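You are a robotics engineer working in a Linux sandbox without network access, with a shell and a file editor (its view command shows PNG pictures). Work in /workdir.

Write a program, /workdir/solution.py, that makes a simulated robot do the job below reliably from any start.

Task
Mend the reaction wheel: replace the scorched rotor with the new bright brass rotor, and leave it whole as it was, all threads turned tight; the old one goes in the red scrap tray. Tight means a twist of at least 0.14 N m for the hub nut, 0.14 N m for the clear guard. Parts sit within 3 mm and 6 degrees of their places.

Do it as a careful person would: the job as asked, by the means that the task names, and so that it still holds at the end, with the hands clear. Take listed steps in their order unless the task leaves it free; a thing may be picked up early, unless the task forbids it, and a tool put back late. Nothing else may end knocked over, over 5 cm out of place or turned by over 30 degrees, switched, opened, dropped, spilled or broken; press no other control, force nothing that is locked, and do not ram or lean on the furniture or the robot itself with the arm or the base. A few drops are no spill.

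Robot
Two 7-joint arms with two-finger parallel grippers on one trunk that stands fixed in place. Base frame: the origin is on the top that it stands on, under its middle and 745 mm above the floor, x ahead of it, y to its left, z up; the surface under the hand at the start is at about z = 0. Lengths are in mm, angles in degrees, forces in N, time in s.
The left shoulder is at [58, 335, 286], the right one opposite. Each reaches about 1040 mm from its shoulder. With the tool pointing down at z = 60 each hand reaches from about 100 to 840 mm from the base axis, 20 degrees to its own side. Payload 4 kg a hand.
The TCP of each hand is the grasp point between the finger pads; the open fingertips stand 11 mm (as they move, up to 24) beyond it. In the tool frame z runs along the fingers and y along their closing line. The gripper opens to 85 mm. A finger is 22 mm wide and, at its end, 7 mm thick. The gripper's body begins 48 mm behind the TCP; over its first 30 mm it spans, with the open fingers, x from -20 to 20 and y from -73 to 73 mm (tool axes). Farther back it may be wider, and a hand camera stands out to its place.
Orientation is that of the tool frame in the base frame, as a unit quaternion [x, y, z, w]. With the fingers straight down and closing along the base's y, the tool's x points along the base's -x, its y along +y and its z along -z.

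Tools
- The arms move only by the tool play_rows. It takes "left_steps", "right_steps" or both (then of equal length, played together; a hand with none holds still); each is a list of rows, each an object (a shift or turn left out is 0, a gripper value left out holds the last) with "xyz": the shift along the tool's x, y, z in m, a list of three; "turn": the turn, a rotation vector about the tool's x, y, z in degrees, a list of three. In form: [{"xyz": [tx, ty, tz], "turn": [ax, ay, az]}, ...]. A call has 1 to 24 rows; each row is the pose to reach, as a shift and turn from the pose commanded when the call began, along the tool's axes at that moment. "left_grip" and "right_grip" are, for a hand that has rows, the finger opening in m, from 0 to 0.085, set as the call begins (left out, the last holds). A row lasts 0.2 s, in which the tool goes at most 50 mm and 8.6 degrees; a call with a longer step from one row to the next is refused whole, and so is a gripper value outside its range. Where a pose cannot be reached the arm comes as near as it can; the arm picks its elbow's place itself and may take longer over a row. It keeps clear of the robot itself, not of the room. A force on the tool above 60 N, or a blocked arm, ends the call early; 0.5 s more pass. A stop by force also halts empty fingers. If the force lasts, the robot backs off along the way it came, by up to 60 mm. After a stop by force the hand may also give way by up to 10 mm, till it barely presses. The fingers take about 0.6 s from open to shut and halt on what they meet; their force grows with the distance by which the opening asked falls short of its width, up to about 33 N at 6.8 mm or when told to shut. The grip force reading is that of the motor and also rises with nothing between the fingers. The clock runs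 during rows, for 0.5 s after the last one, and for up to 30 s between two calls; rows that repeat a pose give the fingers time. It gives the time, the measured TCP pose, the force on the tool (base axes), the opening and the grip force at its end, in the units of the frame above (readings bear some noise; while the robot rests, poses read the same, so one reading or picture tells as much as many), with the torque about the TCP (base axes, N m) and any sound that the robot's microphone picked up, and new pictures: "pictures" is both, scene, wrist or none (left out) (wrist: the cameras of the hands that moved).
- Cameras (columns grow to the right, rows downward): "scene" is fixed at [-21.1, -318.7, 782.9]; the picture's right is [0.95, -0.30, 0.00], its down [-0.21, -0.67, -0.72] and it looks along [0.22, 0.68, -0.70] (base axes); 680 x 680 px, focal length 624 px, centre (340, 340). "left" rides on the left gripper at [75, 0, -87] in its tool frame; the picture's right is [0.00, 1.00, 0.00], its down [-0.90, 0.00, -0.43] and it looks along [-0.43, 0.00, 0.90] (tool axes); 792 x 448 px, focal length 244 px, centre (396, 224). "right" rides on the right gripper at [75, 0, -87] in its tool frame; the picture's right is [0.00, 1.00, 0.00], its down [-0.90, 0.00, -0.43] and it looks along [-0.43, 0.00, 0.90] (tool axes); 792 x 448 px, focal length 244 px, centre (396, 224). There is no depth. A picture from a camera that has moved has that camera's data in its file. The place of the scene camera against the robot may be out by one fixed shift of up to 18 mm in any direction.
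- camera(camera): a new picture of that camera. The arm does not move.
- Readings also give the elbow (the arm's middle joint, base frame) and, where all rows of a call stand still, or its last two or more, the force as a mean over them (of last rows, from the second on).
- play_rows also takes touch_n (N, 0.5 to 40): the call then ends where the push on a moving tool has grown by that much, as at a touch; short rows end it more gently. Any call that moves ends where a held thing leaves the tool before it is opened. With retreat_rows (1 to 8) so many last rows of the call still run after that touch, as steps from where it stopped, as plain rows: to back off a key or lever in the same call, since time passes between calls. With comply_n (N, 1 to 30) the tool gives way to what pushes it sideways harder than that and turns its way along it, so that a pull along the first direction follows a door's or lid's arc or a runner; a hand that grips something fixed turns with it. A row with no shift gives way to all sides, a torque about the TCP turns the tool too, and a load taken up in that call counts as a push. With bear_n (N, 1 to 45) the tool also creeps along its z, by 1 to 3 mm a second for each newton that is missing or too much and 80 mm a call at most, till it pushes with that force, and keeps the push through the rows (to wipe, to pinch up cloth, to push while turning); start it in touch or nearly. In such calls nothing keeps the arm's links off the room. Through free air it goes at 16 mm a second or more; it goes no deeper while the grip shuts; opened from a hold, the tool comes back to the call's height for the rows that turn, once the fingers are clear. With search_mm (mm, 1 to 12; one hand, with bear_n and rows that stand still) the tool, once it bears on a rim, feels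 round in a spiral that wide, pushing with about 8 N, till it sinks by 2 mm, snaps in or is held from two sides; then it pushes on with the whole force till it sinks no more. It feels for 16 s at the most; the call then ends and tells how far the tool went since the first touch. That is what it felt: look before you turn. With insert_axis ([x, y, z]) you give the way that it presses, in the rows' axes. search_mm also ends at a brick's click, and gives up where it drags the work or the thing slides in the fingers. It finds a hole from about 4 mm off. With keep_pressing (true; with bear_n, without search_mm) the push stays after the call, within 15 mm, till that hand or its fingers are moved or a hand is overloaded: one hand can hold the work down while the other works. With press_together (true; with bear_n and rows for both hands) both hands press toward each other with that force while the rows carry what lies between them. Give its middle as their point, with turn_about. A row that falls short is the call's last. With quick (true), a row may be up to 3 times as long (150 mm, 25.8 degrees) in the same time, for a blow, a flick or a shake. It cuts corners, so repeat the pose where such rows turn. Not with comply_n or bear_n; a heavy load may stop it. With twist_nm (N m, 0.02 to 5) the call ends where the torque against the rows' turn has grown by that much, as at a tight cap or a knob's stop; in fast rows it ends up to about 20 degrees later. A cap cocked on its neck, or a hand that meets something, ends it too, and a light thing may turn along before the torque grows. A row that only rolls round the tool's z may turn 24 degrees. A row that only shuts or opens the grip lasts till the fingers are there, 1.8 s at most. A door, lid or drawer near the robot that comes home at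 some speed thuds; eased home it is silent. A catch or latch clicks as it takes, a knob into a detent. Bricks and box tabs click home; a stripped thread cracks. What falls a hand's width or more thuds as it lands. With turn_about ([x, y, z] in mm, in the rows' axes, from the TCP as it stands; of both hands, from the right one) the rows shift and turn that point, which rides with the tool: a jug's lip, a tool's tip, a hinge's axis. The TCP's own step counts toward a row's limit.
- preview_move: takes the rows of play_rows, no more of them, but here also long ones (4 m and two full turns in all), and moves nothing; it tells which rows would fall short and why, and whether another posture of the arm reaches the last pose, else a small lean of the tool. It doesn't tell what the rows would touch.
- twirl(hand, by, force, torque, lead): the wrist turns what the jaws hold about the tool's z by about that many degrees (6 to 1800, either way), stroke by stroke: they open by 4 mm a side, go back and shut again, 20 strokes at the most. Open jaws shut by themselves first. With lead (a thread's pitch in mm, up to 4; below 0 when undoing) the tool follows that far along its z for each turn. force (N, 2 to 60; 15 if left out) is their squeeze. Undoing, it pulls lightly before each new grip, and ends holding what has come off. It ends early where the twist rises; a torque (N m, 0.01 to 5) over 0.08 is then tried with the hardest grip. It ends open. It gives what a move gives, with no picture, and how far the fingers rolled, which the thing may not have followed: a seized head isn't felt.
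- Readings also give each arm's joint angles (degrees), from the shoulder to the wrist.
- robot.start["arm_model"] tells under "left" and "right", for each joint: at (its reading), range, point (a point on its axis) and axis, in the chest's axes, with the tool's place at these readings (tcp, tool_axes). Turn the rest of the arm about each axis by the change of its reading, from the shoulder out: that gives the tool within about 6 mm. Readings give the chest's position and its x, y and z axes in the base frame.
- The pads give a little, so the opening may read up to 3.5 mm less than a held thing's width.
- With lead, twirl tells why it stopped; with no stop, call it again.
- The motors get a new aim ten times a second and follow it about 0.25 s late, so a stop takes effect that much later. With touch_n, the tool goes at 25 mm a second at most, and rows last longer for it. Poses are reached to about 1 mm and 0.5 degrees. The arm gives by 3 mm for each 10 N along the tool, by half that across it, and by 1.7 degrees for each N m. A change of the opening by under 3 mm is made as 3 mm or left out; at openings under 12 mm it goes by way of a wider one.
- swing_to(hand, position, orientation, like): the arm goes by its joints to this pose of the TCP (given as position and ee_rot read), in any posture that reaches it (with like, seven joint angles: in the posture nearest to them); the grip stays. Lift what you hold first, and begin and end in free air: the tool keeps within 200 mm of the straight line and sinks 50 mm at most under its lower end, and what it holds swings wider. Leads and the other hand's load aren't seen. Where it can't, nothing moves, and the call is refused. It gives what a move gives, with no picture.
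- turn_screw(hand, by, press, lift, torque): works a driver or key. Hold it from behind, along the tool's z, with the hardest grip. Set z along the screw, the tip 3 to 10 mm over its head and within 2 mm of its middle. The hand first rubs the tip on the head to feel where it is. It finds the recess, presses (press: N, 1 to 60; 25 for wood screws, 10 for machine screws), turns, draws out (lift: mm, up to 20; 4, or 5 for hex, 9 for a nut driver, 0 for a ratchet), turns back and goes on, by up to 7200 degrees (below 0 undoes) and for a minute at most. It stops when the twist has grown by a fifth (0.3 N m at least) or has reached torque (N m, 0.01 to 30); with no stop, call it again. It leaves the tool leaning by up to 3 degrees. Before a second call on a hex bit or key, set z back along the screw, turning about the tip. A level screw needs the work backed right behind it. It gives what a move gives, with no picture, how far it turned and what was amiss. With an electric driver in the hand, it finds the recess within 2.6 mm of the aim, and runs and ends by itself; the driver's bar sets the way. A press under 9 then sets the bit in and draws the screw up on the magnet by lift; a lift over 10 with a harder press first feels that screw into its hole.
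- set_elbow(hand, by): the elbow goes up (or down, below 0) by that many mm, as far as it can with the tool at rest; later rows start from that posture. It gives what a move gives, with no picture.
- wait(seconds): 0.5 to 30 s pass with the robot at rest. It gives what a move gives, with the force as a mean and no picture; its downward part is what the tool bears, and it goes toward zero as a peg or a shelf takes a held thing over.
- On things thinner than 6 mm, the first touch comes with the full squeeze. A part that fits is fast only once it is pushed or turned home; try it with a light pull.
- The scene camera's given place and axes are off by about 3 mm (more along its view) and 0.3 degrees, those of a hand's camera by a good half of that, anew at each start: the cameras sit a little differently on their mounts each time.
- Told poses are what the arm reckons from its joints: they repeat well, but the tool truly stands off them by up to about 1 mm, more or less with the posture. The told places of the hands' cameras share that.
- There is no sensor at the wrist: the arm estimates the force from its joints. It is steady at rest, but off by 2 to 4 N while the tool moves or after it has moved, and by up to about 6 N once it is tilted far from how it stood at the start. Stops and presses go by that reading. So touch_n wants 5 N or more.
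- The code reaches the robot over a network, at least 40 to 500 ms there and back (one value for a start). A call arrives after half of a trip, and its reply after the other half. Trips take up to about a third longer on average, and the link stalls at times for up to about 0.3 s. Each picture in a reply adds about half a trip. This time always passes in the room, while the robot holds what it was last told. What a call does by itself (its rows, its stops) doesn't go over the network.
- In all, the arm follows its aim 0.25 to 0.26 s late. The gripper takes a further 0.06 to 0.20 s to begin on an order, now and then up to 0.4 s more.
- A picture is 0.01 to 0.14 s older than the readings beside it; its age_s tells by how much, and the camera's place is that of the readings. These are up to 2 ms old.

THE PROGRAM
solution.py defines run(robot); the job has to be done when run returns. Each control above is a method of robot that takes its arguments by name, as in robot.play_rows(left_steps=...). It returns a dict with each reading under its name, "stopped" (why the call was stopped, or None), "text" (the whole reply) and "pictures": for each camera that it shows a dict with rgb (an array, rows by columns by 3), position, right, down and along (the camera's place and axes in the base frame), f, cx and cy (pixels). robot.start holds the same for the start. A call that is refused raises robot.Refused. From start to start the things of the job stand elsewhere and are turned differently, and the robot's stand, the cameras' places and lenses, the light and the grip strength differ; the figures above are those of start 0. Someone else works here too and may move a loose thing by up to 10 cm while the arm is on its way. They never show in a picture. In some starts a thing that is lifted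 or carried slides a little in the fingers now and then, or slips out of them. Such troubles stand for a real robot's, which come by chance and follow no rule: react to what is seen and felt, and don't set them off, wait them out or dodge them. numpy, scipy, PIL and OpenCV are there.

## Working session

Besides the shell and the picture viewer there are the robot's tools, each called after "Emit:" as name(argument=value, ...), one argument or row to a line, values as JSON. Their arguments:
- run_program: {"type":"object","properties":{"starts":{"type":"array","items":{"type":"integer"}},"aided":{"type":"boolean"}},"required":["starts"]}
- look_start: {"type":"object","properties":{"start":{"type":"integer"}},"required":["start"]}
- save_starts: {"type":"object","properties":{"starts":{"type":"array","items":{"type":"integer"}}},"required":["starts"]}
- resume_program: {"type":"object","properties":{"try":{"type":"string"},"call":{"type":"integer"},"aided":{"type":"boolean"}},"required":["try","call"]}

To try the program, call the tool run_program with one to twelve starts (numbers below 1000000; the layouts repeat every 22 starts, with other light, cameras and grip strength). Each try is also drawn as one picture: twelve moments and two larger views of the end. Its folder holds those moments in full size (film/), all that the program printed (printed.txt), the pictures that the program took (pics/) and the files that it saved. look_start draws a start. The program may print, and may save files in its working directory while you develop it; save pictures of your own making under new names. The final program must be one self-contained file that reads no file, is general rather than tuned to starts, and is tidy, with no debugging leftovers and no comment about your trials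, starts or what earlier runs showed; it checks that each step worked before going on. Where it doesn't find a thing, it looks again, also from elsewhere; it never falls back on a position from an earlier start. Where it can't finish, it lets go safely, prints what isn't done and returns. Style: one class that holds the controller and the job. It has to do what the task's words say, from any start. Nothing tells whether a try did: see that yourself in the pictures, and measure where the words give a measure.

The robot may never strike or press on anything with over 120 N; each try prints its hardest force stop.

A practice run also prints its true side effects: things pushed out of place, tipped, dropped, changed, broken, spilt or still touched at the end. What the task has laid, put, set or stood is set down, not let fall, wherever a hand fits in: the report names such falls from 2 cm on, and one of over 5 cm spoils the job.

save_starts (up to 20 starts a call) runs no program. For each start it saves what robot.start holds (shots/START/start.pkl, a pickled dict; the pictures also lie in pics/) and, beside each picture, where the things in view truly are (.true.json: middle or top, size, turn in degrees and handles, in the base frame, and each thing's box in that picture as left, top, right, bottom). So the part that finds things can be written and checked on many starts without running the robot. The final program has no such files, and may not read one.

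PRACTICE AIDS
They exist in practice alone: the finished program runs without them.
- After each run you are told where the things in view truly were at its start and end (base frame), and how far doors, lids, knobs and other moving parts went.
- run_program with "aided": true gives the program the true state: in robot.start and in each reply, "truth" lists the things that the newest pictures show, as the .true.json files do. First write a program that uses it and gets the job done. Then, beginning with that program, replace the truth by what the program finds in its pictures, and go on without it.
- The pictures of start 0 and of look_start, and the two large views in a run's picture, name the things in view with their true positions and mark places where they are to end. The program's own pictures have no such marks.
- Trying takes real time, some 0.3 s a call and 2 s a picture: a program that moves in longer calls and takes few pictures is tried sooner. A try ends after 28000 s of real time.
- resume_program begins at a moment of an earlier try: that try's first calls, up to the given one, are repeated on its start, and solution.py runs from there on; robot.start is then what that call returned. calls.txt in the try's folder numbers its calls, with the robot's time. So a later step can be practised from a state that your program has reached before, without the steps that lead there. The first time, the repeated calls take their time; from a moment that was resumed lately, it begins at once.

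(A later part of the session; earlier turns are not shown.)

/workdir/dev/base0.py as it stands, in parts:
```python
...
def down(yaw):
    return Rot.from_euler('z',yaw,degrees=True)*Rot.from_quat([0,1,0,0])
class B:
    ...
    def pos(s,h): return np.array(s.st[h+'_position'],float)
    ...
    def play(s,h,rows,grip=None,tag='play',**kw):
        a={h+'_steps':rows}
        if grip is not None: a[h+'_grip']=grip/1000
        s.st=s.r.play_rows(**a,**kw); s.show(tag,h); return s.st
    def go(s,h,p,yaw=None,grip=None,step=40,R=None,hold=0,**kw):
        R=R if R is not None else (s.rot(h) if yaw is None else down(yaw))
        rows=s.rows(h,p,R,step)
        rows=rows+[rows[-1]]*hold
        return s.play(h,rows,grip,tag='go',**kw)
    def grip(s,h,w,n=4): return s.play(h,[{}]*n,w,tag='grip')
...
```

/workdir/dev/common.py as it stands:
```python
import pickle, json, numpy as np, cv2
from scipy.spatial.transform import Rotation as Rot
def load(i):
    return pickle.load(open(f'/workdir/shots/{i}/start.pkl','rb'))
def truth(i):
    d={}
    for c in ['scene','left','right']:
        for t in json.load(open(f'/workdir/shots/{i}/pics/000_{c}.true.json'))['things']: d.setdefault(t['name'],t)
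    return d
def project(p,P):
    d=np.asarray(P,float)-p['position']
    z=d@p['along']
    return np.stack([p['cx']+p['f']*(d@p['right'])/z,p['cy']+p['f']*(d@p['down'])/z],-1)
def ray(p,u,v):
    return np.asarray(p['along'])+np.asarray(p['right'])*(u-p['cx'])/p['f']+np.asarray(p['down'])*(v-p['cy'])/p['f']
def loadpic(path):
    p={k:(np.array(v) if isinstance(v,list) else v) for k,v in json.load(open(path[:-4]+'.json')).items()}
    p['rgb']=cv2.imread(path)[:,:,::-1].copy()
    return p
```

View /workdir/tmp/a.png

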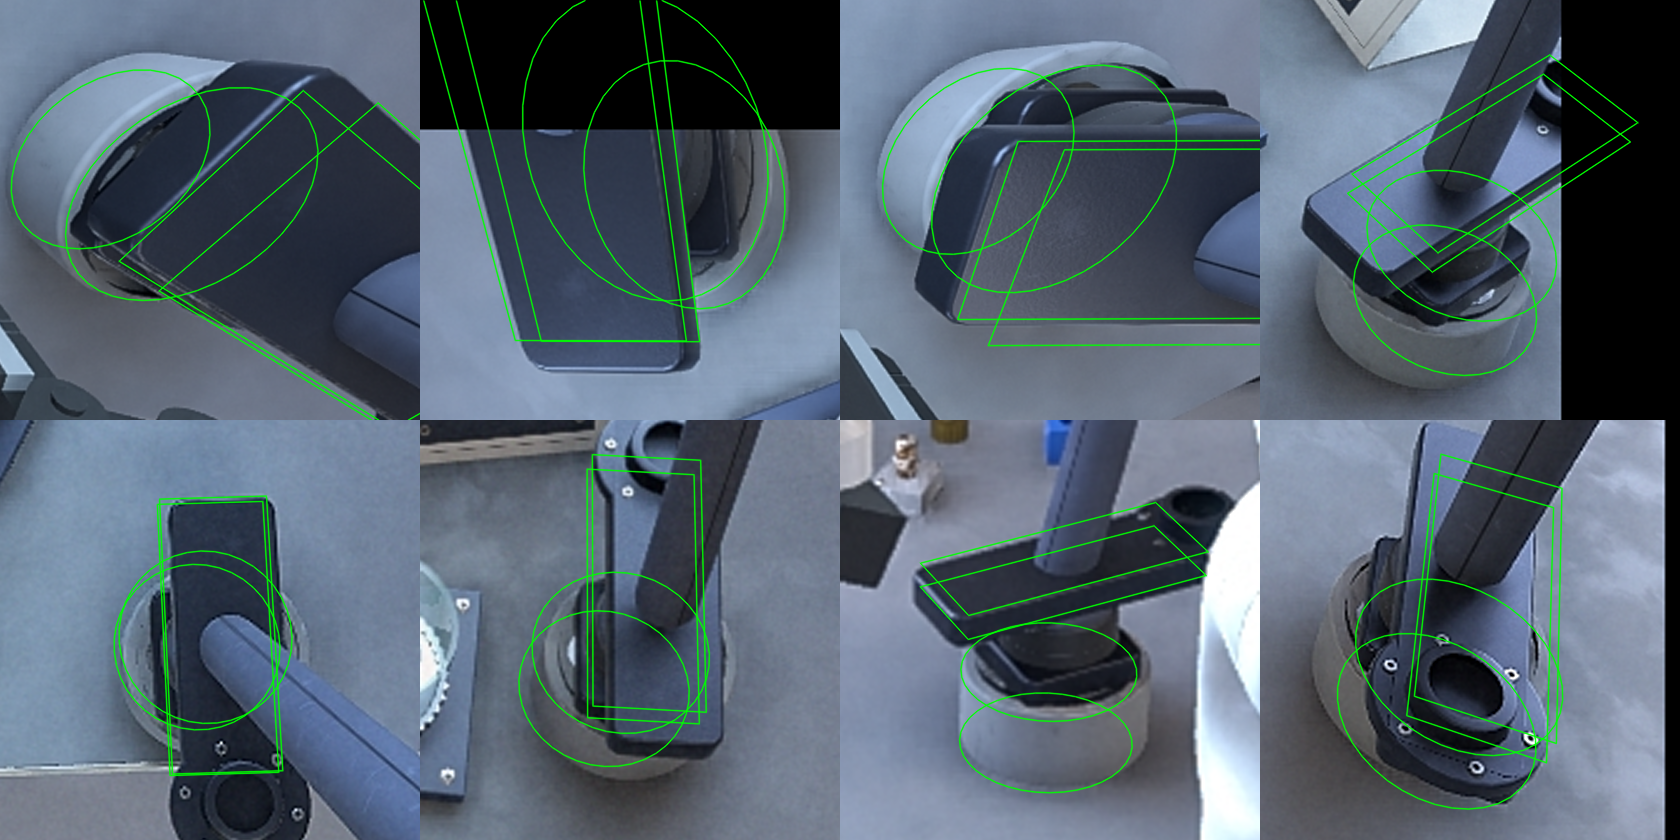

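View /workdir/tmp/b.png

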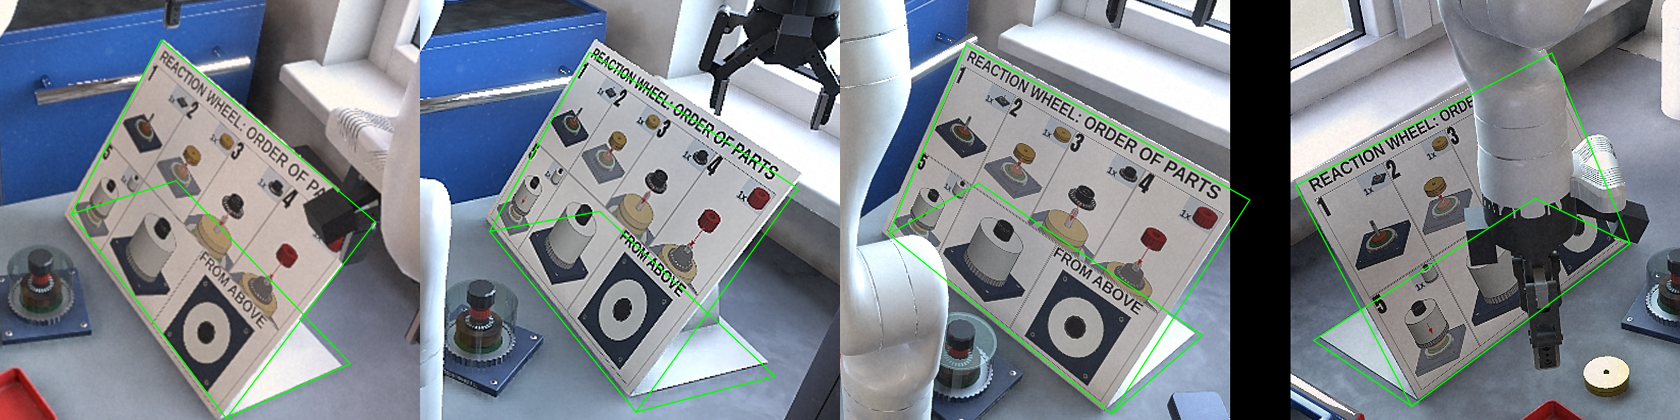

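```bash
cd /workdir
cd dev; cat > t5.py <<'EOF'
from common import *
import glob
def rect(p,c,z,half,res):
    g=np.arange(-half,half+res/2,res);X,Y=np.meshgrid(c[0]+g,c[1]+g)
    uv=project(p,np.stack([X,Y,np.full_like(X,z)],-1)).astype(np.float32)
    return cv2.remap(p['rgb'],uv[...,0]-.5,uv[...,1]-.5,cv2.INTER_CUBIC)
rows=[]
fs=[f'/workdir/runs/003_start5/pics/{n}_right.png' for n in ('009','011','013','016','018')]
for f in fs:
    p=loadpic(f);r=[]
    for k in range(4):
        a=np.radians(-70+45+90*k);c=np.array([140,85])+70.71*np.array([np.cos(a),np.sin(a)])
        im=rect(p,c,13,9,.1)[:,:,::-1].copy();cv2.drawMarker(im,(90,90),(0,0,255),0,14);r.append(im)
    rows.append(np.vstack(r))
A=np.hstack(rows)
# leaflet face
t=truth(1)['leaflet']
L=[]
for p,t in [(loadpic('/workdir/runs/003_start5/pics/006_right.png'),truth(5)['leaflet']),(load(20)['pictures']['scene'],truth(20)['leaflet'])]:
    c=np.array(t['centre']);a=np.radians(t['yaw']);X=np.array([np.cos(a),np.sin(a),0]);Y=np.array([-np.sin(a),np.cos(a),0]);c[2]=0
    u,v=np.meshgrid(np.arange(-240,240.),np.arange(331,-31,-1.))
    P=c+u[...,None]*X+(-96+v*134/297)[...,None]*Y+(v*265/297)[...,None]*np.array([0,0,1.])
    uv=project(p,P).astype(np.float32)
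    L.append(cv2.remap(p['rgb'],uv[...,0]-.5,uv[...,1]-.5,cv2.INTER_CUBIC)[:,:,::-1])
cv2.imwrite('/workdir/tmp/a.png',np.hstack([A,np.vstack(L)]))
EOF
python3 t5.py
```

```text
(no output)
```

View /workdir/tmp/a.png

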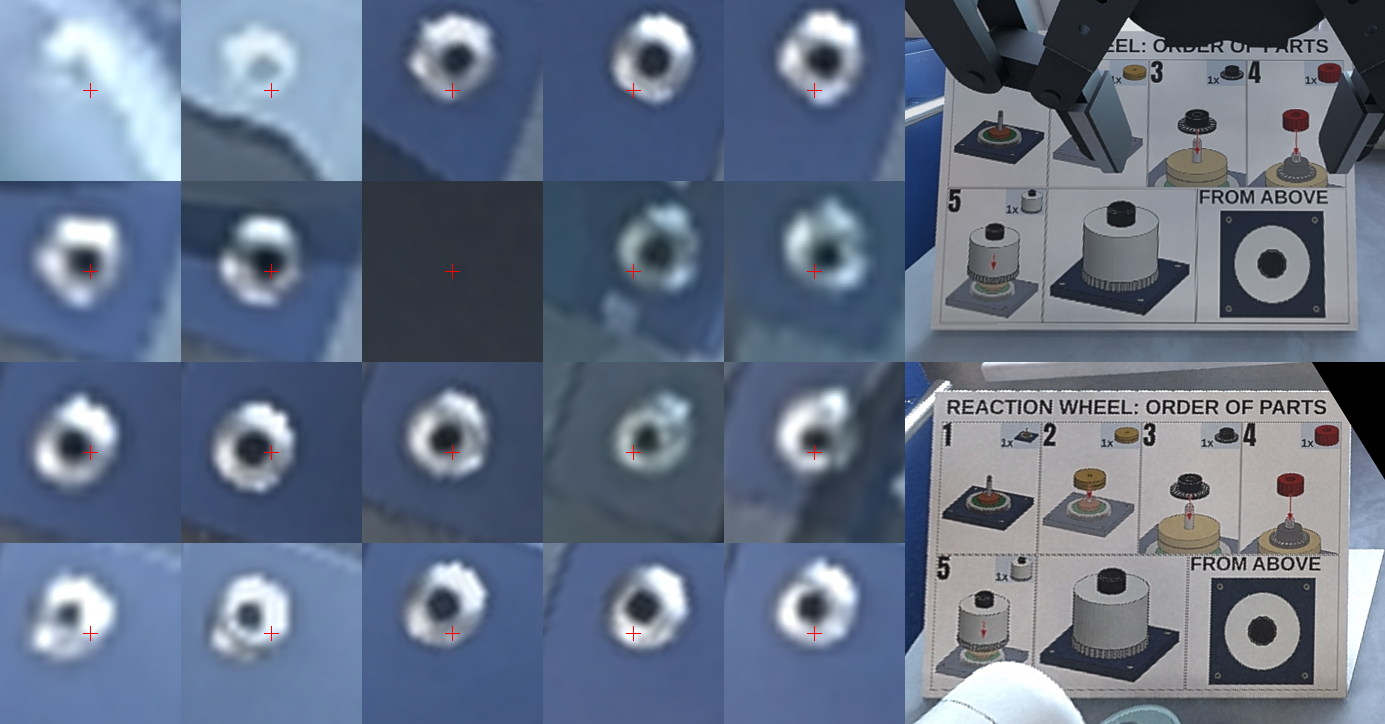

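```bash
cd /workdir/dev; cat > t6.py <<'EOF'
from common import *
import glob
from scipy.optimize import least_squares
np.set_printoptions(precision=2,suppress=True,linewidth=200)
def rect(p,c,z,half,res):
    g=np.arange(-half,half+res/2,res);X,Y=np.meshgrid(c[0]+g,c[1]+g)
    uv=project(p,np.stack([X,Y,np.full_like(X,z)],-1)).astype(np.float32)
    return cv2.remap(p['rgb'],uv[...,0]-.5,uv[...,1]-.5,cv2.INTER_CUBIC)
def screws(p,c,yaw):
    res=.2;g=np.arange(-6,6.01,res);r=np.hypot(*np.meshgrid(g,g))
    T=cv2.GaussianBlur(np.where(r<1.7,0,np.where(r<4,1,.3)).astype(np.float32),(0,0),.6/res)
    out=[]
    for k in range(4):
        a=np.radians(yaw+45+90*k);e=np.array(c)+70.71*np.array([np.cos(a),np.sin(a)])
        im=rect(p,e,13,13,res).astype(np.float32).mean(2)
        m=cv2.matchTemplate(im,T,cv2.TM_CCOEFF_NORMED);_,v,_,(i,j)=cv2.minMaxLoc(m)
        if v>.6:
            xy=e+(np.array([i,j])-(m.shape[0]-1)/2)*res
            out.append((k,project(p,[*xy,13]),v,xy))
    return out
views=[]
for n in ('009','011','013','016','018'):
    p=loadpic(f'/workdir/runs/003_start5/pics/{n}_right.png');s=screws(p,(140,85),-70);views.append((p,s));print(n,[(k,round(v,2),xy) for k,_,v,xy in s])
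def res(x,free):
    out=[]
    for p,s in views:
        A=np.stack([p['right'],p['down'],p['along']],1)
        q=dict(p);q['position']=p['position']+A@x[3:6];B=A@Rot.from_rotvec(x[6:9],degrees=True).as_matrix();q['right'],q['down'],q['along']=B.T
        for k,uv,v,_ in s:
            a=np.radians(x[2]+45+90*k);P=[x[0]+x[10]*np.cos(a),x[1]+x[10]*np.sin(a),x[9]]
            out+=list((project(q,P)-uv)/.3)
    return np.r_[out,x[3:6]/1.5,x[6:9]/.2,(x[9]-13)/1,(x[10]-70.71)/free]
for free in (.01,2):
    r=least_squares(res,[140,85,-70,0,0,0,0,0,0,13,70.71],args=(free,));print(r.x,(r.fun[:-8]*.3).std(),np.abs(r.fun[:-8]*.3).max())
print(r.fun*.3)
EOF
python3 t6.py
```

```text
009 [(1, 0.85, array([169.08, 147.89])), (2, 0.84, array([ 74.31, 114.08])), (3, 0.82, array([108.12,  19.31]))]
011 [(0, 0.61, array([203.09,  52.72])), (1, 0.74, array([169.08, 148.09])), (2, 0.85, array([ 74.11, 114.28])), (3, 0.77, array([108.12,  19.11]))]
013 [(0, 0.83, array([204.29,  51.72])), (2, 0.89, array([ 75.51, 113.28])), (3, 0.79, array([109.32,  18.11]))]
016 [(0, 0.83, array([206.09,  51.92])), (1, 0.8, array([172.48, 146.89])), (2, 0.79, array([ 77.71, 113.28])), (3, 0.79, array([111.52,  18.31]))]
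018 [(0, 0.86, array([204.89,  51.92])), (1, 0.85, array([171.08, 147.09])), (2, 0.76, array([ 76.11, 113.08])), (3, 0.88, array([110.32,  18.11]))]
[140.52  84.1  -70.59   0.4    1.87   1.94   0.03  -0.02   0.17  13.46  70.71] 0.18386690504833114 0.40558745139560415
[140.49  84.12 -70.59   0.42   1.85   1.52   0.03  -0.02   0.17  13.27  70.92] 0.1827732763421306 0.38662438683232386
[-0.02  0.01  0.08 -0.01  0.02 -0.09  0.37 -0.08 -0.09  0.09 -0.02  0.23  0.26 -0.1  -0.05  0.01 -0.28 -0.39 -0.14 -0.23 -0.17  0.2   0.01  0.23  0.24  0.13  0.29  0.25 -0.22 -0.03 -0.23 -0.14 -0.26
 -0.04  0.23 -0.03  0.08  0.37  0.3   0.05 -0.02  0.26  0.08  0.03]
```

```bash
cd /workdir
cat >> dev/base0.py <<'EOF'
    def axis(s,c,yaw):
        p=dict(s.r.camera(camera='right')['pictures']['right'])
        A=np.stack([p['right'],p['down'],p['along']],1)
        p['position']=p['position']+A@[.4,1.87,1.94];p['right'],p['down'],p['along']=(A@Rot.from_rotvec([.03,-.02,.17],degrees=True).as_matrix()).T
        res=.1;g=np.arange(-6,6.01,res);r=np.hypot(*np.meshgrid(g,g))
        T=cv2.GaussianBlur(np.where(r<1.7,0,np.where(r<4,1,.3)).astype(np.float32),(0,0),.6/res)
        P=[];Q=[]
        for k in range(4):
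            a=np.radians(yaw+45+90*k);e=np.array(c)+70.71*np.array([np.cos(a),np.sin(a)])
            g=np.arange(-14,14+res/2,res);X,Y=np.meshgrid(e[0]+g,e[1]+g);d=np.stack([X,Y,np.full_like(X,13.46)],-1)-p['position'];z=d@p['along']
            im=cv2.remap(p['rgb'],(p['cx']-.5+p['f']*(d@p['right'])/z).astype(np.float32),(p['cy']-.5+p['f']*(d@p['down'])/z).astype(np.float32),cv2.INTER_CUBIC).astype(np.float32).mean(2)
            m=cv2.matchTemplate(im,T,cv2.TM_CCOEFF_NORMED);_,v,_,(i,j)=cv2.minMaxLoc(m)
            if v>.68: P.append(complex(*(e+(np.array([i,j])-(m.shape[0]-1)/2)*res)));Q.append(70.71*np.exp(1j*a))
        P=np.array(P);Q=np.array(Q);u=np.sum((P-P.mean())*np.conj(Q-Q.mean()));u/=abs(u);c=P.mean()-u*Q.mean()
        print('   axis',len(P),np.round(c,2),round(yaw+np.degrees(np.angle(u)),2),np.abs(P-c-u*Q))
        return np.array([c.real,c.imag]),yaw+np.degrees(np.angle(u))
    def fine(s,h,p,yaw,grip=None):
        s.go(h,p,yaw,grip=grip)
        for k in range(3):
            if np.abs(s.pos(h)-p)[:2].max()<.3 and abs(s.pos(h)-p)[2]<.7: break
            s.go(h,p,yaw)
    def lower(s,h,xy,z0,z1,yaw,n=6):
        s.fine(h,[*xy,z0],yaw); s.go(h,[*xy,z1],yaw,step=2,touch_n=n)
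    def centre(s,h,xy,z,yaw,w):
        s.go(h,[*xy,z+50],yaw+90,grip=w+20); s.fine(h,[*xy,z],yaw+90); s.grip(h,0,1); s.grip(h,w+20,1)
        s.fine(h,[*xy,z],yaw); s.grip(h,0,1)
EOF
cat dev/base0.py > solution.py; cat >> solution.py <<'EOF'
def run(robot):
    b=B(robot);h='right';Y=-20
    b.go(h,[138,81,150],Y)
    w,wy=b.axis([138,81],-54)
    b.fine(h,[*w,75],Y,40); b.truth(); b.grip(h,0,1); b.truth()
    b.go(h,[*w,125],Y,step=8); b.truth()
    D=[165,215]
    b.go(h,[*D,125],Y); b.lower(h,D,38,20,Y); b.grip(h,45,1); b.truth(); b.go(h,[*D,80],Y); b.truth(); b.go(h,[*D,130],Y,grip=75); b.truth()
    b.go(h,[*w,150],Y); w,wy=b.axis(w,wy)
    b.fine(h,[*w,52],Y); b.truth(); b.grip(h,0,1); b.truth()
    b.go(h,[*w,110],Y,step=8); b.truth()
    b.go(h,[284,310,110],-15); b.truth(); b.lower(h,[284,310],36,18,-15); b.grip(h,66,1); b.go(h,[284,310,110],-15,grip=66); b.truth()
    b.go(h,[55,203,110],Y+60,grip=80); b.truth()
    b.centre(h,[55,203],22,Y,56); b.truth()
    b.go(h,[55,203,110],Y); b.truth()
    b.go(h,[*w,130],Y); w,wy=b.axis(w,wy); b.truth()
    for e in (0,1,2,3):
        v=w+down(Y).apply([0,e,0])[:2]
        b.lower(h,v,96,72,Y); print('== offset',e,b.pos(h)); b.go(h,[*b.pos(h)[:2],110],Y); w,wy=b.axis(w,wy)
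    b.lower(h,w,96,48,Y); b.truth(); b.grip(h,72,1); b.go(h,[*w,130],Y); b.truth()
EOF
```

```text
(no output)
```

Emit:
resume_program(
  try="007_start5",
  call=172,
  aided=true,
)

```text
start 5: the program crashed; ended at 421 s after 89 calls; force stops 0; side effects: none; picture: runs/008_start5/film.png
truly, at the start (base frame, mm): wheel motor base middle [140.0, 85.0, 34.0], turned -70.0 degrees; bright brass rotor middle [55.0, 203.0, 8.0], turned -16.0 degrees; encoder disc middle [140.0, 85.0, 52.0], turned -70.0 degrees; clear guard middle [140.0, 85.0, 55.0], turned -70.0 degrees; scorched rotor middle [140.0, 85.0, 38.0], turned -70.0 degrees; scrap top [284.0, 310.0, 4.0], turned -105.0 degrees; leaflet middle [393.0, 18.0, 133.0], turned -132.0 degrees; red scrap tray middle [284.0, 310.0, 15.0], turned -105.0 degrees
truly, at the end (base frame, mm): wheel motor base middle [138.0, 81.0, 34.0], turned -54.0 degrees; bright brass rotor middle [55.0, 203.0, 8.0], turned -16.0 degrees; encoder disc middle [283.0, 311.0, 26.0], turned -37.0 degrees; hub nut middle [233.0, 149.0, 6.0], turned 7.0 degrees; clear guard middle [125.0, -105.0, 43.0], turned 19.0 degrees; scorched rotor middle [283.0, 311.0, 12.0], turned -49.0 degrees; scrap top [284.0, 310.0, 4.0], turned -105.0 degrees; red scrap tray middle [284.0, 310.0, 15.0], turned -105.0 degrees; leaflet middle [423.0, 2.0, 133.0], turned -124.0 degrees
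[0.8, 1.4, 0.1] T=[-0.26, 0.2, -0.08] w=0.0 g=31.0 stop=None
   axis 2 (138.55+80.09j) -54.02 [0. 0.]
[go] 129r t=412.0 p=[139.2  82.5  96.5] yaw=-20.0 F=[-0.1, 0.5, 2.1] T=[-0.07, 0.03, 0.04] w=0.0 g=30.8 stop=None
[go] 130r t=412.8 p=[139.3  83.7  95.4] yaw=-20.0 F=[1.1, 0.3, 1.4] T=[-0.06, 0.16, -0.04] w=0.0 g=30.6 stop=None
[go] 131r t=413.6 p=[140.   82.3  96.5] yaw=-20.0 F=[0.4, -0.4, 0.8] T=[0.03, 0.06, -0.06] w=0.0 g=30.7 stop=None
[go] 132r t=414.4 p=[139.1  83.8  95.8] yaw=-20.1 F=[0.3, -0.7, 0.3] T=[0.11, 0.02, -0.06] w=0.0 g=30.3 stop=None
[go] 133r t=415.9 p=[139.3  83.3  91.8] yaw=-20.0 F=[0.9, -0.4, 2.1] T=[0.05, 0.19, -0.11] w=0.0 g=31.0 stop=stopped in row 4 (right hand): the force on the tool changed by as much as was asked; the commanded pose now l
== offset 3 [139.3  83.3  91.8]
[go] 134r t=416.7 p=[139.6  82.7 110.5] yaw=-20.1 F=[0.3, 0.7, -0.2] T=[-0.09, 0.04, -0.2] w=0.0 g=30.1 stop=None
   axis 2 (138.69+80.43j) -54.04 [0.07 0.07]
[go] 137r t=417.8 p=[138.3  80.3  95.2] yaw=-20.1 F=[0.8, 0.9, 0.6] T=[-0.16, 0.16, -0.12] w=0.0 g=31.1 stop=None
[go] 138r t=418.6 p=[139.6  80.3  96.8] yaw=-19.6 F=[0.4, 0.0, 1.1] T=[-0.12, 0.14, -0.15] w=0.0 g=30.5 stop=None
[go] 139r t=419.4 p=[138.   81.   95.5] yaw=-20.1 F=[0.5, -0.4, 1.0] T=[0.01, 0.14, -0.03] w=0.0 g=30.4 stop=None
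[go] 140r t=420.3 p=[138.8  80.6  96.8] yaw=-20.1 F=[0.6, 0.7, 1.6] T=[-0.18, 0.18, -0.15] w=0.0 g=30.4 stop=None
Traceback (most recent call last):
  File "solution.py", line 91, in run
    b.lower(h,w,96,48,Y); b.truth(); b.grip(h,72,1); b.go(h,[*w,130],Y); b.truth()
    ~~~~~~~^^^^^^^^^^^^^
  File "solution.py", line 68, in lower
    s.fine(h,[*xy,z0],yaw); s.go(h,[*xy,z1],yaw,step=2,touch_n=n)
                            ~~~~^^^^^^^^^^^^^^^^^^^^^^^^^^^^^^^^^
  File "solution.py", line 31, in go
    return s.play(h,rows,grip,tag='go',**kw)
           ~~~~~~^^^^^^^^^^^^^^^^^^^^^^^^^^^
  File "solution.py", line 26, in play
    s.st=s.r.play_rows(**a,**kw); s.show(tag,h); return s.st
         ~~~~~~~~~~~~~^^^^^^^^^^
Refused: the rows must be a list of 1 to 24 entries
```

```bash
cd /workdir/runs/008_start5; sed -e 's/T clear.*| encoder/T encoder/' -e 's/ | motor.*//' -e 's/ T=\[[^]]*\]//' -e 's/ stop=None//' -e 's/\.0\b//g' printed.txt | cut -c1-165 | head -66
```

```text
[go] 2r t=340.7 p=[137.9  81.  150.7] yaw=-20 F=[-1.4, 0.6, -0.1] w=45.2 g=0
   axis 4 (138.57+80.42j) -54.04 [0.17 0.22 0.24 0.29]
[go] 5r t=342 p=[137.8  80.5  74.9] yaw=-20 F=[1.5, -0.3, 1.9] w=40.5 g=0
[go] 6r t=343.6 p=[138.3  80.3  75.2] yaw=-20.1 F=[-0.7, -0.7, 0.8] w=40.5 g=0.1
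     T encoder [138, 82, 52] y-54 t0 [46, 59] | scorched [138, 82, 38] y-54 t0 [30, 46] | brass [55, 203, 8] y-16 t0 [0, 16]
[grip] 9r t=345 p=[138.8  80.6  75.5] yaw=-20.1 F=[-0.5, 0.1, 1.7] w=21.1 g=39.8
     T encoder [138, 81, 52] y-52 t0 [46, 59] | scorched [138, 81, 38] y-54 t0 [30, 46] | brass [55, 203, 8] y-16 t0 [0, 16]
[go] 13r t=346.6 p=[138.6  79.9 106.8] yaw=-20 F=[0, 1, 0.9] w=0 g=29.7 stop=stopped in row 5 (right hand): the held thing left the tool; the commanded pose is now t
     T encoder [138, 81, 52] y-41 t0 [46, 59] | scorched [138, 81, 38] y-54 t0 [30, 46] | brass [55, 203, 8] y-16 t0 [0, 16]
[go] 16r t=348.2 p=[165.9 214.9 125.4] yaw=-20 F=[-0.2, -0.4, 1.4] w=0 g=29.8
[go] 18r t=349.6 p=[164.3 215.5  37.6] yaw=-20 F=[0, -1.1, 0] w=0 g=29.9
[go] 20r t=350.4 p=[165.2 214.6  38. ] yaw=-20 F=[1.2, -1.5, -0.1] w=0 g=30
[go] 21r t=351.2 p=[165.5 215.3  38.4] yaw=-20 F=[1.2, -1.5, -0.3] w=0 g=29.9
[go] 22r t=352.2 p=[164.7 215.2  37.8] yaw=-19.9 F=[1.4, -1.3, 1.1] w=0 g=29.5
[go] 25r t=354.8 p=[164.9 214.7  24. ] yaw=-19.9 F=[-0.4, -0.7, 3.4] w=0 g=29.6 stop=stopped in row 9 (right hand): the force on the tool changed by as much as was a
[grip] 26r t=356 p=[164.5 214.9  24.3] yaw=-19.9 F=[-0.4, -0.7, 1.7] w=45.2 g=0
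     T encoder [138, 81, 52] y-41 t0 [46, 59] | scorched [138, 81, 38] y-54 t0 [30, 46] | brass [55, 203, 8] y-16 t0 [0, 16]
[go] 28r t=357.2 p=[165.5 214.6  79.5] yaw=-19.9 F=[-0.3, 0.2, 1.3] w=45.2 g=0
     T encoder [138, 81, 52] y-41 t0 [46, 59] | scorched [138, 81, 38] y-54 t0 [30, 46] | brass [55, 203, 8] y-16 t0 [0, 16]
[go] 31r t=358.4 p=[165.8 215.3 130.8] yaw=-19.8 F=[0.5, 0.2, 0.4] w=75.1 g=0
     T encoder [138, 81, 52] y-41 t0 [46, 59] | scorched [138, 81, 38] y-54 t0 [30, 46] | brass [55, 203, 8] y-16 t0 [0, 16]
[go] 34r t=360.8 p=[137.6  80.9 150. ] yaw=-20.4 F=[-0.6, 0.6, 1.2] w=75.1 g=0
   axis 4 (138.6+80.25j) -54.09 [0.19 0.26 0.22 0.27]
[go] 36r t=362.4 p=[138.3  80.3  52.2] yaw=-19.9 F=[0.3, 1.2, 1.2] w=75.1 g=0.1
     T encoder [138, 81, 52] y-41 t0 [46, 59] | scorched [138, 81, 38] y-54 t0 [30, 46] | brass [55, 203, 8] y-16 t0 [0, 16]
[grip] 41r t=364.1 p=[138.4  80.4  52. ] yaw=-19.9 F=[0.3, 0.7, 1] w=56.1 g=39.6
     T encoder [138, 81, 52] y-41 t0 [46, 59] | scorched [137, 81, 38] y-54 t0 [30, 46] | brass [55, 203, 8] y-16 t0 [0, 16]
[go] 51r t=367.3 p=[138.8  79.9 109.3] yaw=-19.9 F=[0.2, -0.1, -2.7] w=56.1 g=39.4
     T encoder [138, 80, 110] y-41 t0 [103, 116] | scorched [138, 80, 95] y-54 t0 [87, 104] | brass [55, 203, 8] y-16 t0 [0, 16]
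[go] 60r t=369.7 p=[284.1 309.8 109.8] yaw=-15.3 F=[0.5, 0.4, -3.2] w=56.1 g=40
     T encoder [284, 310, 110] y-37 t1 [103, 117] | scorched [284, 310, 95] y-49 t1 [87, 104] | brass [55, 203, 8] y-16 t0 [0, 16]
[go] 64r t=371.1 p=[283.9 310.4  35.8] yaw=-14.7 F=[0, -0.5, -2.6] w=56.1 g=39.4
[go] 66r t=372 p=[283.7 310.3  35.6] yaw=-15.2 F=[-0.2, -0.4, -1.7] w=56.1 g=39.7
[go] 67r t=372.8 p=[284.8 309.7  36.1] yaw=-14.7 F=[-0.1, -0.2, -1.9] w=56.1 g=39.9
[go] 69r t=373.6 p=[283.9 309.9  35.3] yaw=-15.2 F=[-0.7, 0.6, -2.6] w=56.1 g=39.2
[go] 73r t=376 p=[283.4 310.2  26.4] yaw=-15.2 F=[0.1, 0.3, -1.7] w=56.1 g=39.2 stop=stopped in row 9 (right hand): the force on the tool changed by as much as was a
[grip] 75r t=377.1 p=[283.5 310.3  26.6] yaw=-15.2 F=[0.2, 0.4, 0.2] w=66.3 g=0
[go] 76r t=378.3 p=[284.1 310.2 109.4] yaw=-14.7 F=[0.9, 0.8, 0.6] w=66.3 g=0.1
     T encoder [283, 311, 26] y-37 t0 [20, 33] | scorched [283, 311, 12] y-49 t0 [4, 20] | brass [55, 203, 8] y-16 t0 [0, 16]
[go] 79r t=379.9 p=[178.  260.9 110. ] yaw=10.7 F=[-0.5, -0.1, 1.3] w=80.2 g=0
     > right hand out of reach, approached as far as the arm can: row 4 (row 4: the arm would meet the other arm; short by 27 mm and 6 degrees)
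     T encoder [283, 311, 26] y-37 t0 [20, 33] | scorched [283, 311, 12] y-49 t0 [4, 20] | brass [55, 203, 8] y-16 t0 [0, 16]
[go] 82r t=381.4 p=[178.2 260.8 109.5] yaw=10.7 F=[-0.3, 0, 1.7] w=76.5 g=0.1
     > right hand out of reach, approached as far as the arm can: row 1 (row 1: the arm would meet the other arm; short by 18 mm and 7 degrees)
[go] 83r t=382.3 p=[178.2 260.8 109.5] yaw=10.7 F=[-0.3, -0.1, 1.9] w=76.5 g=0
     > right hand out of reach, approached as far as the arm can: row 1 (row 1: the arm would meet the other arm; short by 20 mm and 7 degrees)
[go] 84r t=383.1 p=[178.2 260.8 109.5] yaw=10.7 F=[-0.3, 0, 1.7] w=76.5 g=0.3
     > right hand out of reach, approached as far as the arm can: row 1 (row 1: the arm would meet the other arm; short by 20 mm and 7 degrees)
[go] 85r t=384 p=[178.2 260.8 109.5] yaw=10.7 F=[-0.4, 0, 1.7] w=76.5 g=0.2
     > right hand out of reach, approached as far as the arm can: row 1 (row 1: the arm would meet the other arm; short by 20 mm and 7 degrees)
[go] 86r t=384.9 p=[178.2 260.8 109.5] yaw=10.7 F=[-0.4, -0.1, 1.7] w=76.5 g=0.1
     > right hand out of reach, approached as far as the arm can: row 1 (row 1: the arm would meet the other arm; short by 20 mm and 7 degrees)
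[grip] 87r t=386.3 p=[178.3 260.8 109.2] yaw=10.7 F=[-0.4, -0.1, 1.9] w=0 g=29.5
[grip] 89r t=387.7 p=[178.3 260.8 109.1] yaw=10.7 F=[-0.2, -0.1, 1.8] w=76.5 g=0.1
[go] 91r t=388.5 p=[178.3 260.8 109.1] yaw=10.7 F=[-0.4, 0, 1.8] w=76.5 g=0
     > right hand out of reach, approached as far as the arm can: row 1 (row 1: the arm would meet the other arm; short by 32 mm and 6 degrees)
[go] 91r t=389.4 p=[178.3 260.8 109.1] yaw=10.7 F=[-0.3, -0.1, 1.9] w=76.5 g=0.1
     > right hand out of reach, approached as far as the arm can: row 1 (row 1: the arm would meet the other arm; short by 32 mm and 6 degrees)
[go] 92r t=390.2 p=[178.3 260.8 109.1] yaw=10.7 F=[-0.3, -0.1, 1.7] w=76.5 g=0.1
     > right hand out of reach, approached as far as the arm can: row 1 (row 1: the arm would meet the other arm; short by 32 mm and 6 degrees)
[go] 93r t=391 p=[178.3 260.8 109.1] yaw=10.7 F=[-0.2, 0.2, 1.5] w=76.5 g=0
     > right hand out of reach, approached as far as the arm can: row 1 (row 1: the arm would meet the other arm; short by 32 mm and 6 degrees)
[grip] 95r t=392.4 p=[178.4 260.9 110.5] yaw=10.7 F=[-0.4, 0.1, 1.5] w=0 g=30.4
     T encoder [283, 311, 26] y-37 t0 [20, 33] | scorched [283, 311, 12] y-49 t0 [4, 20] | brass [55, 203, 8] y-16 t0 [0, 16]
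[go] 98r t=393.5 p=[178.3 260.8 110.3] yaw=10.7 F=[-0.3, 0.1, 1.4] w=0 g=30.8
     > right hand out of reach, approached as far as the arm can: row 1 (row 1: the arm would meet the other arm; short by 34 mm and 8 degrees)
```

```bash
cd /workdir
python3 - <<'EOF'
s=open('/workdir/dev/base0.py').read()
s=s.replace("s.go(h,[*xy,z1],yaw,step=2,touch_n=n)","s.go(h,[*xy,z1],yaw,step=2.5,touch_n=n)")
s=s.replace("for k in range(3):\n            if np.abs(s.pos(h)-p)[:2].max()<.3 and abs(s.pos(h)-p)[2]<.7: break\n            s.go(h,p,yaw)","for k in range(2):\n            if np.abs(s.pos(h)-p)[:2].max()<.4 and abs(s.pos(h)-p)[2]<.8: break\n            s.go(h,(s.pos(h)+p)/2,yaw)")
open('/workdir/dev/base0.py','w').write(s)
EOF
cat dev/base0.py > solution.py; cat >> solution.py <<'EOF'
def run(robot):
    b=B(robot);h='right';Y=-20
    b.go(h,[138,81,150],Y)
    w,wy=b.axis([138,81],-54)
    for k in range(4):
        b.play(h,[{'xyz':[0,0,.02]}],tag='dn'); b.play(h,[{'xyz':[0,0,-.02]}],tag='up')
    for k in range(2): b.play(h,[{}]*2,tag='still')
    for k in range(3): b.play(h,[{'xyz':[0,0,.0003]}],tag='tiny')
    for k in range(3): b.play(h,[{'xyz':[0,0,.002*i] } for i in range(1,5)]+[{'xyz':[0,0,.008]}]*3,tag='slowhold')
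    b.fine(h,[*w,74],Y,40); b.grip(h,0,1)
    N=('encoder disc','wheel motor base')
    for k in range(7):
        b.play(h,[{'xyz':[0,0,-.002]},{'xyz':[0,0,-.004]}],tag='lift'); b.truth(names=N)
        if b.st[h+'_gripper_width']<10: return
    b.go(h,[*w,125],Y,step=8); b.truth(names=N)
    D=[165,215]
    b.go(h,[*D,125],Y); b.lower(h,D,38,20,Y); b.grip(h,45,1); b.truth(names=N); b.go(h,[*D,80],Y); b.truth(names=N); b.go(h,[*D,130],Y,grip=75); b.truth(names=N)
    b.go(h,[*w,150],Y); w,wy=b.axis(w,wy)
    b.fine(h,[*w,52],Y); b.grip(h,0,1)
    N=('scorched rotor','wheel motor base')
    b.go(h,[*w,110],Y,step=5); b.truth(names=N)
    b.go(h,[284,310,110],-15); b.lower(h,[284,310],36,18,-15); b.grip(h,66,1); b.go(h,[284,310,110],-15,grip=66); b.truth(names=N)
    N=('bright brass rotor','wheel motor base')
    b.go(h,[200,150,150],80,grip=80); b.go(h,[55,203,110],160); b.truth(names=N)
    b.fine(h,[55,203,22],160); b.grip(h,0,1); b.truth(names=N)
    b.go(h,[55,203,110],160); b.truth(names=N)
    b.go(h,[200,150,130],80); b.go(h,[*w,130],Y);  w,wy=b.axis(w,wy); b.truth(names=N)
EOF
```

```text
(no output)
```

Emit:
resume_program(
  try="007_start5",
  call=172,
  aided=true,
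)

```text
start 5: the program ran to its end; ended at 418 s after 77 calls; force stops 0; side effects: none; picture: runs/009_start5/film.png
truly, at the start (base frame, mm): wheel motor base middle [140.0, 85.0, 34.0], turned -70.0 degrees; bright brass rotor middle [55.0, 203.0, 8.0], turned -16.0 degrees; encoder disc middle [140.0, 85.0, 52.0], turned -70.0 degrees; clear guard middle [140.0, 85.0, 55.0], turned -70.0 degrees; scorched rotor middle [140.0, 85.0, 38.0], turned -70.0 degrees; scrap top [284.0, 310.0, 4.0], turned -105.0 degrees; leaflet middle [393.0, 18.0, 133.0], turned -132.0 degrees; red scrap tray middle [284.0, 310.0, 15.0], turned -105.0 degrees
truly, at the end (base frame, mm): wheel motor base middle [137.0, 80.0, 34.0], turned -54.0 degrees; bright brass rotor middle [55.0, 203.0, 8.0], turned -16.0 degrees; encoder disc middle [165.0, 215.0, 6.0], turned -52.0 degrees; hub nut middle [233.0, 149.0, 6.0], turned 7.0 degrees; clear guard middle [125.0, -105.0, 43.0], turned 19.0 degrees; scorched rotor middle [282.0, 311.0, 12.0], turned -50.0 degrees; scrap top [284.0, 310.0, 4.0], turned -105.0 degrees; leaflet middle [423.0, 2.0, 133.0], turned -124.0 degrees; red scrap tray middle [284.0, 310.0, 15.0], turned -105.0 degrees
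t=400.6 p=[283.9 309.6 109.3] yaw=-14.8 F=[0.1, -1.5, 0.0] T=[0.27, 0.07, -0.11] w=66.3 g=0.0 stop=None
     T scorched [282.0, 311.0, 12.0] y-50.0 t0 [4.0, 20.0] | motor [137.0, 80.0, 34.0] y-54.0 t0 [0.0, 68.0]
[go] 93r t=403.8 p=[200.6 149.9 150.4] yaw=80.0 F=[0.6, -0.8, 0.7] T=[0.14, 0.23, -0.24] w=80.2 g=0.0 stop=None
[go] 96r t=406.6 p=[ 99.2 186.1 122.4] yaw=135.4 F=[0.0, -0.3, 0.6] T=[-0.07, 0.04, 0.04] w=80.2 g=0.0 stop=None
     > right hand out of reach, approached as far as the arm can: row 8 (row 8: joint 6, 7 at its end (1 is at the shoulder); short by 17.0 mm and 9.0 degrees)
     T brass [55.0, 203.0, 8.0] y-16.0 t0 [0.0, 16.0] | motor [137.0, 80.0, 34.0] y-54.0 t0 [0.0, 68.0]
[go] 98r t=407.8 p=[ 98.2 186.9 120.6] yaw=135.3 F=[0.7, 0.0, -1.0] T=[-0.16, 0.15, 0.02] w=80.2 g=0.0 stop=None
     > right hand out of reach, approached as far as the arm can: row 1 (row 1: joint 6, 7 at its end (1 is at the shoulder); short by 26.0 mm and 6.0 degrees)
[go] 99r t=408.6 p=[ 98.5 186.7 121.1] yaw=135.3 F=[0.8, 0.1, -0.8] T=[-0.16, 0.15, 0.04] w=80.2 g=0.1 stop=None
     > right hand out of reach, approached as far as the arm can: row 1 (row 1: joint 6, 7 at its end (1 is at the shoulder); short by 14.0 mm and 6.0 degrees)
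[go] 99r t=409.4 p=[ 98.5 186.7 121. ] yaw=135.3 F=[0.7, 0.2, -1.2] T=[-0.17, 0.14, 0.03] w=80.2 g=0.1 stop=None
     > right hand out of reach, approached as far as the arm can: row 1 (row 1: joint 6, 7 at its end (1 is at the shoulder); short by 14.0 mm and 6.0 degrees)
[grip] 101r t=410.8 p=[ 98.2 186.7 120.8] yaw=135.4 F=[0.6, 1.0, -0.7] T=[-0.3, 0.11, -0.01] w=0.0 g=29.6 stop=None
     T brass [55.0, 203.0, 8.0] y-16.0 t0 [0.0, 16.0] | motor [137.0, 80.0, 34.0] y-54.0 t0 [0.0, 68.0]
[go] 103r t=411.9 p=[ 98.1 186.8 119.8] yaw=135.4 F=[0.5, 1.1, 0.0] T=[-0.31, 0.09, 0.01] w=0.0 g=30.0 stop=None
     > right hand out of reach, approached as far as the arm can: row 1 (row 1: joint 6, 7 at its end (1 is at the shoulder); short by 12.0 mm and 6.0 degrees)
     T brass [55.0, 203.0, 8.0] y-16.0 t0 [0.0, 16.0] | motor [137.0, 80.0, 34.0] y-54.0 t0 [0.0, 68.0]
[go] 107r t=414.1 p=[200.7 148.3 130.6] yaw=79.5 F=[0.3, 0.1, -0.6] T=[-0.13, 0.17, -0.04] w=0.0 g=29.9 stop=None
[go] 112r t=417.3 p=[138.4  80.5 130. ] yaw=-19.9 F=[0.6, 1.0, 0.9] T=[-0.05, 0.21, -0.17] w=0.0 g=30.1 stop=None
   axis 3 (137.85+79.18j) -53.92 [0.1  0.17 0.27]
     T brass [55.0, 203.0, 8.0] y-16.0 t0 [0.0, 16.0] | motor [137.0, 80.0, 34.0] y-54.0 t0 [0.0, 68.0]
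```

```bash
cd /workdir; cat > dev/log.sh <<'EOF'
d=/workdir/runs/$(ls /workdir/runs | grep -E "^${1:-[0-9]}" | tail -1)
sed -e 's/ T=\[[^]]*\]//' -e 's/ stop=None//' -e 's/\.0\b//g' -e 's/ g=[0-9.]*//' -e 's/ [0-9]*r t=/ t=/' $d/printed.txt | cut -c1-150
EOF
bash dev/log.sh | head -62
```

```text
[go] t=341.4 p=[137.7  80.7 149.8] yaw=-20 F=[-1, 0.1, 1.1] w=45.2
   axis 4 (138.6+80.42j) -54.1 [0.2  0.23 0.28 0.33]
[dn] t=342.5 p=[136.6  80.8 129.6] yaw=-20 F=[0.6, -0.4, 1.8] w=45.2
[up] t=343.3 p=[137.2  80.9 150.4] yaw=-20 F=[-0.2, 0.1, 0.2] w=45.2
[dn] t=344.3 p=[137.1  80.8 129.9] yaw=-20 F=[-1.1, -0.6, 1.2] w=45.2
[up] t=345.1 p=[136.8  80.7 150.8] yaw=-20 F=[2, -0.5, 0.4] w=45.2
[dn] t=346 p=[137.2  81.3 130. ] yaw=-20 F=[-0.4, 0.2, 0.4] w=45.2
[up] t=346.8 p=[136.8  81.4 150.6] yaw=-20 F=[-0.3, -0.7, 0.4] w=45.2
[dn] t=347.6 p=[137.2  81.4 129.8] yaw=-20 F=[-0.7, -0.9, 0.8] w=45.2
[up] t=348.4 p=[136.7  81.2 150.3] yaw=-20 F=[0.9, 0.3, 0.2] w=45.2
[still] t=349.5 p=[136.6  81.3 149.8] yaw=-20 F=[0.6, 0, 0.4] w=45.2
[still] t=350.5 p=[136.6  81.3 149.8] yaw=-20 F=[0.8, -0.1, 0.1] w=45.2
[tiny] t=351.3 p=[136.6  81.3 149.8] yaw=-20 F=[0.7, 0, 0.1] w=45.2
[tiny] t=352.2 p=[136.7  81.3 149.8] yaw=-20 F=[0.6, 0, 0.5] w=45.2
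[tiny] t=353 p=[136.6  81.3 149.8] yaw=-20 F=[0.8, -0.1, 0.2] w=45.2
[slowhold] t=355 p=[137.1  80.8 141.4] yaw=-20 F=[-0.7, 0.2, 1.9] w=45.2
[slowhold] t=357 p=[137.4  80.8 133.6] yaw=-20 F=[0.2, 0, 2] w=45.2
[slowhold] t=359.1 p=[137.3  81.  125.7] yaw=-20 F=[0.1, 0.2, 1.1] w=45.2
[go] t=360.2 p=[138.1  80.3  73.8] yaw=-20 F=[0.1, 0.5, 1.1] w=40.5
[go] t=361.1 p=[138.4  79.8  73.9] yaw=-20 F=[-0.3, -0.8, 1.1] w=40.5
[go] t=361.9 p=[138.1  81.4  74. ] yaw=-20 F=[0.3, -0.4, 0.9] w=40.5
[grip] t=363.1 p=[138.4  80.5  74. ] yaw=-20 F=[1, 2.6, 1.6] w=21.8
[lift] t=364.1 p=[138.2  80.5  77.5] yaw=-20 F=[0.8, 1.6, 0.5] w=21.8
     T encoder [138, 81, 56] y-53 t0 [50, 63] | motor [138, 81, 34] y-54 t0 [0, 68]
[lift] t=365.4 p=[138.2  80.3  81.3] yaw=-20 F=[0.3, -0.2, 0.8] w=21.8
     T encoder [138, 81, 60] y-53 t0 [53, 66] | motor [138, 81, 34] y-54 t0 [0, 68]
[lift] t=366.6 p=[137.9  80.6  86.4] yaw=-20 F=[0.6, 0, 0.9] w=21.8
     T encoder [137, 81, 65] y-53 t0 [58, 71] | motor [138, 81, 34] y-54 t0 [0, 68]
[lift] t=367.8 p=[138.   80.2  89.7] yaw=-20 F=[1.5, 0, 0.1] w=21.8
     T encoder [138, 81, 68] y-53 t0 [61, 74] | motor [138, 81, 34] y-54 t0 [0, 68]
[lift] t=369 p=[138.6  80.5  93.6] yaw=-20 F=[0.5, -0.8, 0.7] w=21.8
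     T encoder [138, 81, 72] y-53 t0 [66, 79] | motor [138, 81, 34] y-54 t0 [0, 68]
[lift] t=370.2 p=[138.3  80.3  97.3] yaw=-20 F=[-0.6, -0.3, 0] w=21.8
     T encoder [138, 81, 76] y-53 t0 [69, 82] | motor [138, 81, 34] y-54 t0 [0, 68]
[lift] t=371.5 p=[138.5  80.4 102.3] yaw=-20 F=[-1.6, -0.7, 0.7] w=21.8
     T encoder [138, 81, 80] y-53 t0 [74, 87] | motor [138, 81, 34] y-54 t0 [0, 68]
[go] t=372.9 p=[137.8  80.4 124.3] yaw=-20 F=[-0.7, -0.2, 0.6] w=21.8
     T encoder [138, 81, 103] y-53 t1 [96, 109] | motor [138, 81, 34] y-54 t0 [0, 68]
[go] t=374.7 p=[165.  215.9 124.7] yaw=-20 F=[0.7, -0.6, -0.2] w=21.8
[go] t=375.9 p=[165.  214.5  39.1] yaw=-19.6 F=[-0.3, 0.8, 0.7] w=21.8
[go] t=376.7 p=[164.7 214.3  37.9] yaw=-20 F=[-0.3, 0.2, 0.7] w=21.8
[go] t=377.6 p=[164.6 215.2  37.9] yaw=-20 F=[-0.6, 0, 0.5] w=21.8
[go] t=379.5 p=[165.7 214.6  28.2] yaw=-20.1 F=[1.7, 0.6, 1.8] w=21.8 stop=stopped in row 6 (right hand): the force on the tool changed by as much as 
[grip] t=380.7 p=[165.7 214.6  28.1] yaw=-20.1 F=[1.9, 0.7, 1] w=45.2
     T encoder [165, 215, 6] y-52 t0 [0, 13] | motor [138, 81, 34] y-54 t0 [0, 68]
[go] t=381.9 p=[164.6 215.6  80.6] yaw=-20 F=[1.8, 0.3, 1.2] w=45.2
     T encoder [165, 215, 6] y-52 t0 [0, 13] | motor [138, 81, 34] y-54 t0 [0, 68]
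[go] t=383.1 p=[166.  214.9 129.9] yaw=-20 F=[0.6, -0.2, 1.4] w=75.1
     T encoder [165, 215, 6] y-52 t0 [0, 13] | motor [138, 81, 34] y-54 t0 [0, 68]
[go] t=384.9 p=[138.2  79.8 150. ] yaw=-20 F=[-0.3, 1, 2] w=75.1
   axis 4 (138.78+79.8j) -54.04 [0.25 0.24 0.26 0.3 ]
[go] t=386.3 p=[137.7  80.4  51.3] yaw=-20 F=[0.5, 0.2, 1.4] w=75.1
[go] t=387.2 p=[139.3  80.2  51.7] yaw=-20 F=[0.1, -0.5, 1] w=75.1
[go] t=388 p=[138.9  79.9  52.6] yaw=-20.1 F=[0.2, 0.3, 0.9] w=75.1
[grip] t=389.7 p=[138.9  80.   52.6] yaw=-19.8 F=[2.3, 0.5, 1.5] w=56.1
[go] t=392.8 p=[138.9  79.9 110. ] yaw=-19.8 F=[-0.3, -0.9, -1.9] w=56.1
     T scorched [137, 81, 95] y-54 t1 [87, 104] | motor [137, 80, 34] y-54 t0 [0, 68]
[go] t=395.2 p=[284.7 309.4 108. ] yaw=-15.2 F=[-0.9, 0.3, -1.2] w=56.1
[go] t=396.2 p=[284.  310.3  36.6] yaw=-14.8 F=[0.2, 0.8, -2.1] w=56.1
[go] t=398.3 p=[283.7 310.2  27.1] yaw=-15.3 F=[0.8, 0.3, -1.3] w=56.1 stop=stopped in row 7 (right hand): the force on the tool changed by as much as
[grip] t=399.4 p=[283.8 310.4  27.3] yaw=-15.3 F=[0.9, 0.4, 0.3] w=66.3
[go] t=400.6 p=[283.9 309.6 109.3] yaw=-14.8 F=[0.1, -1.5, 0] w=66.3
```

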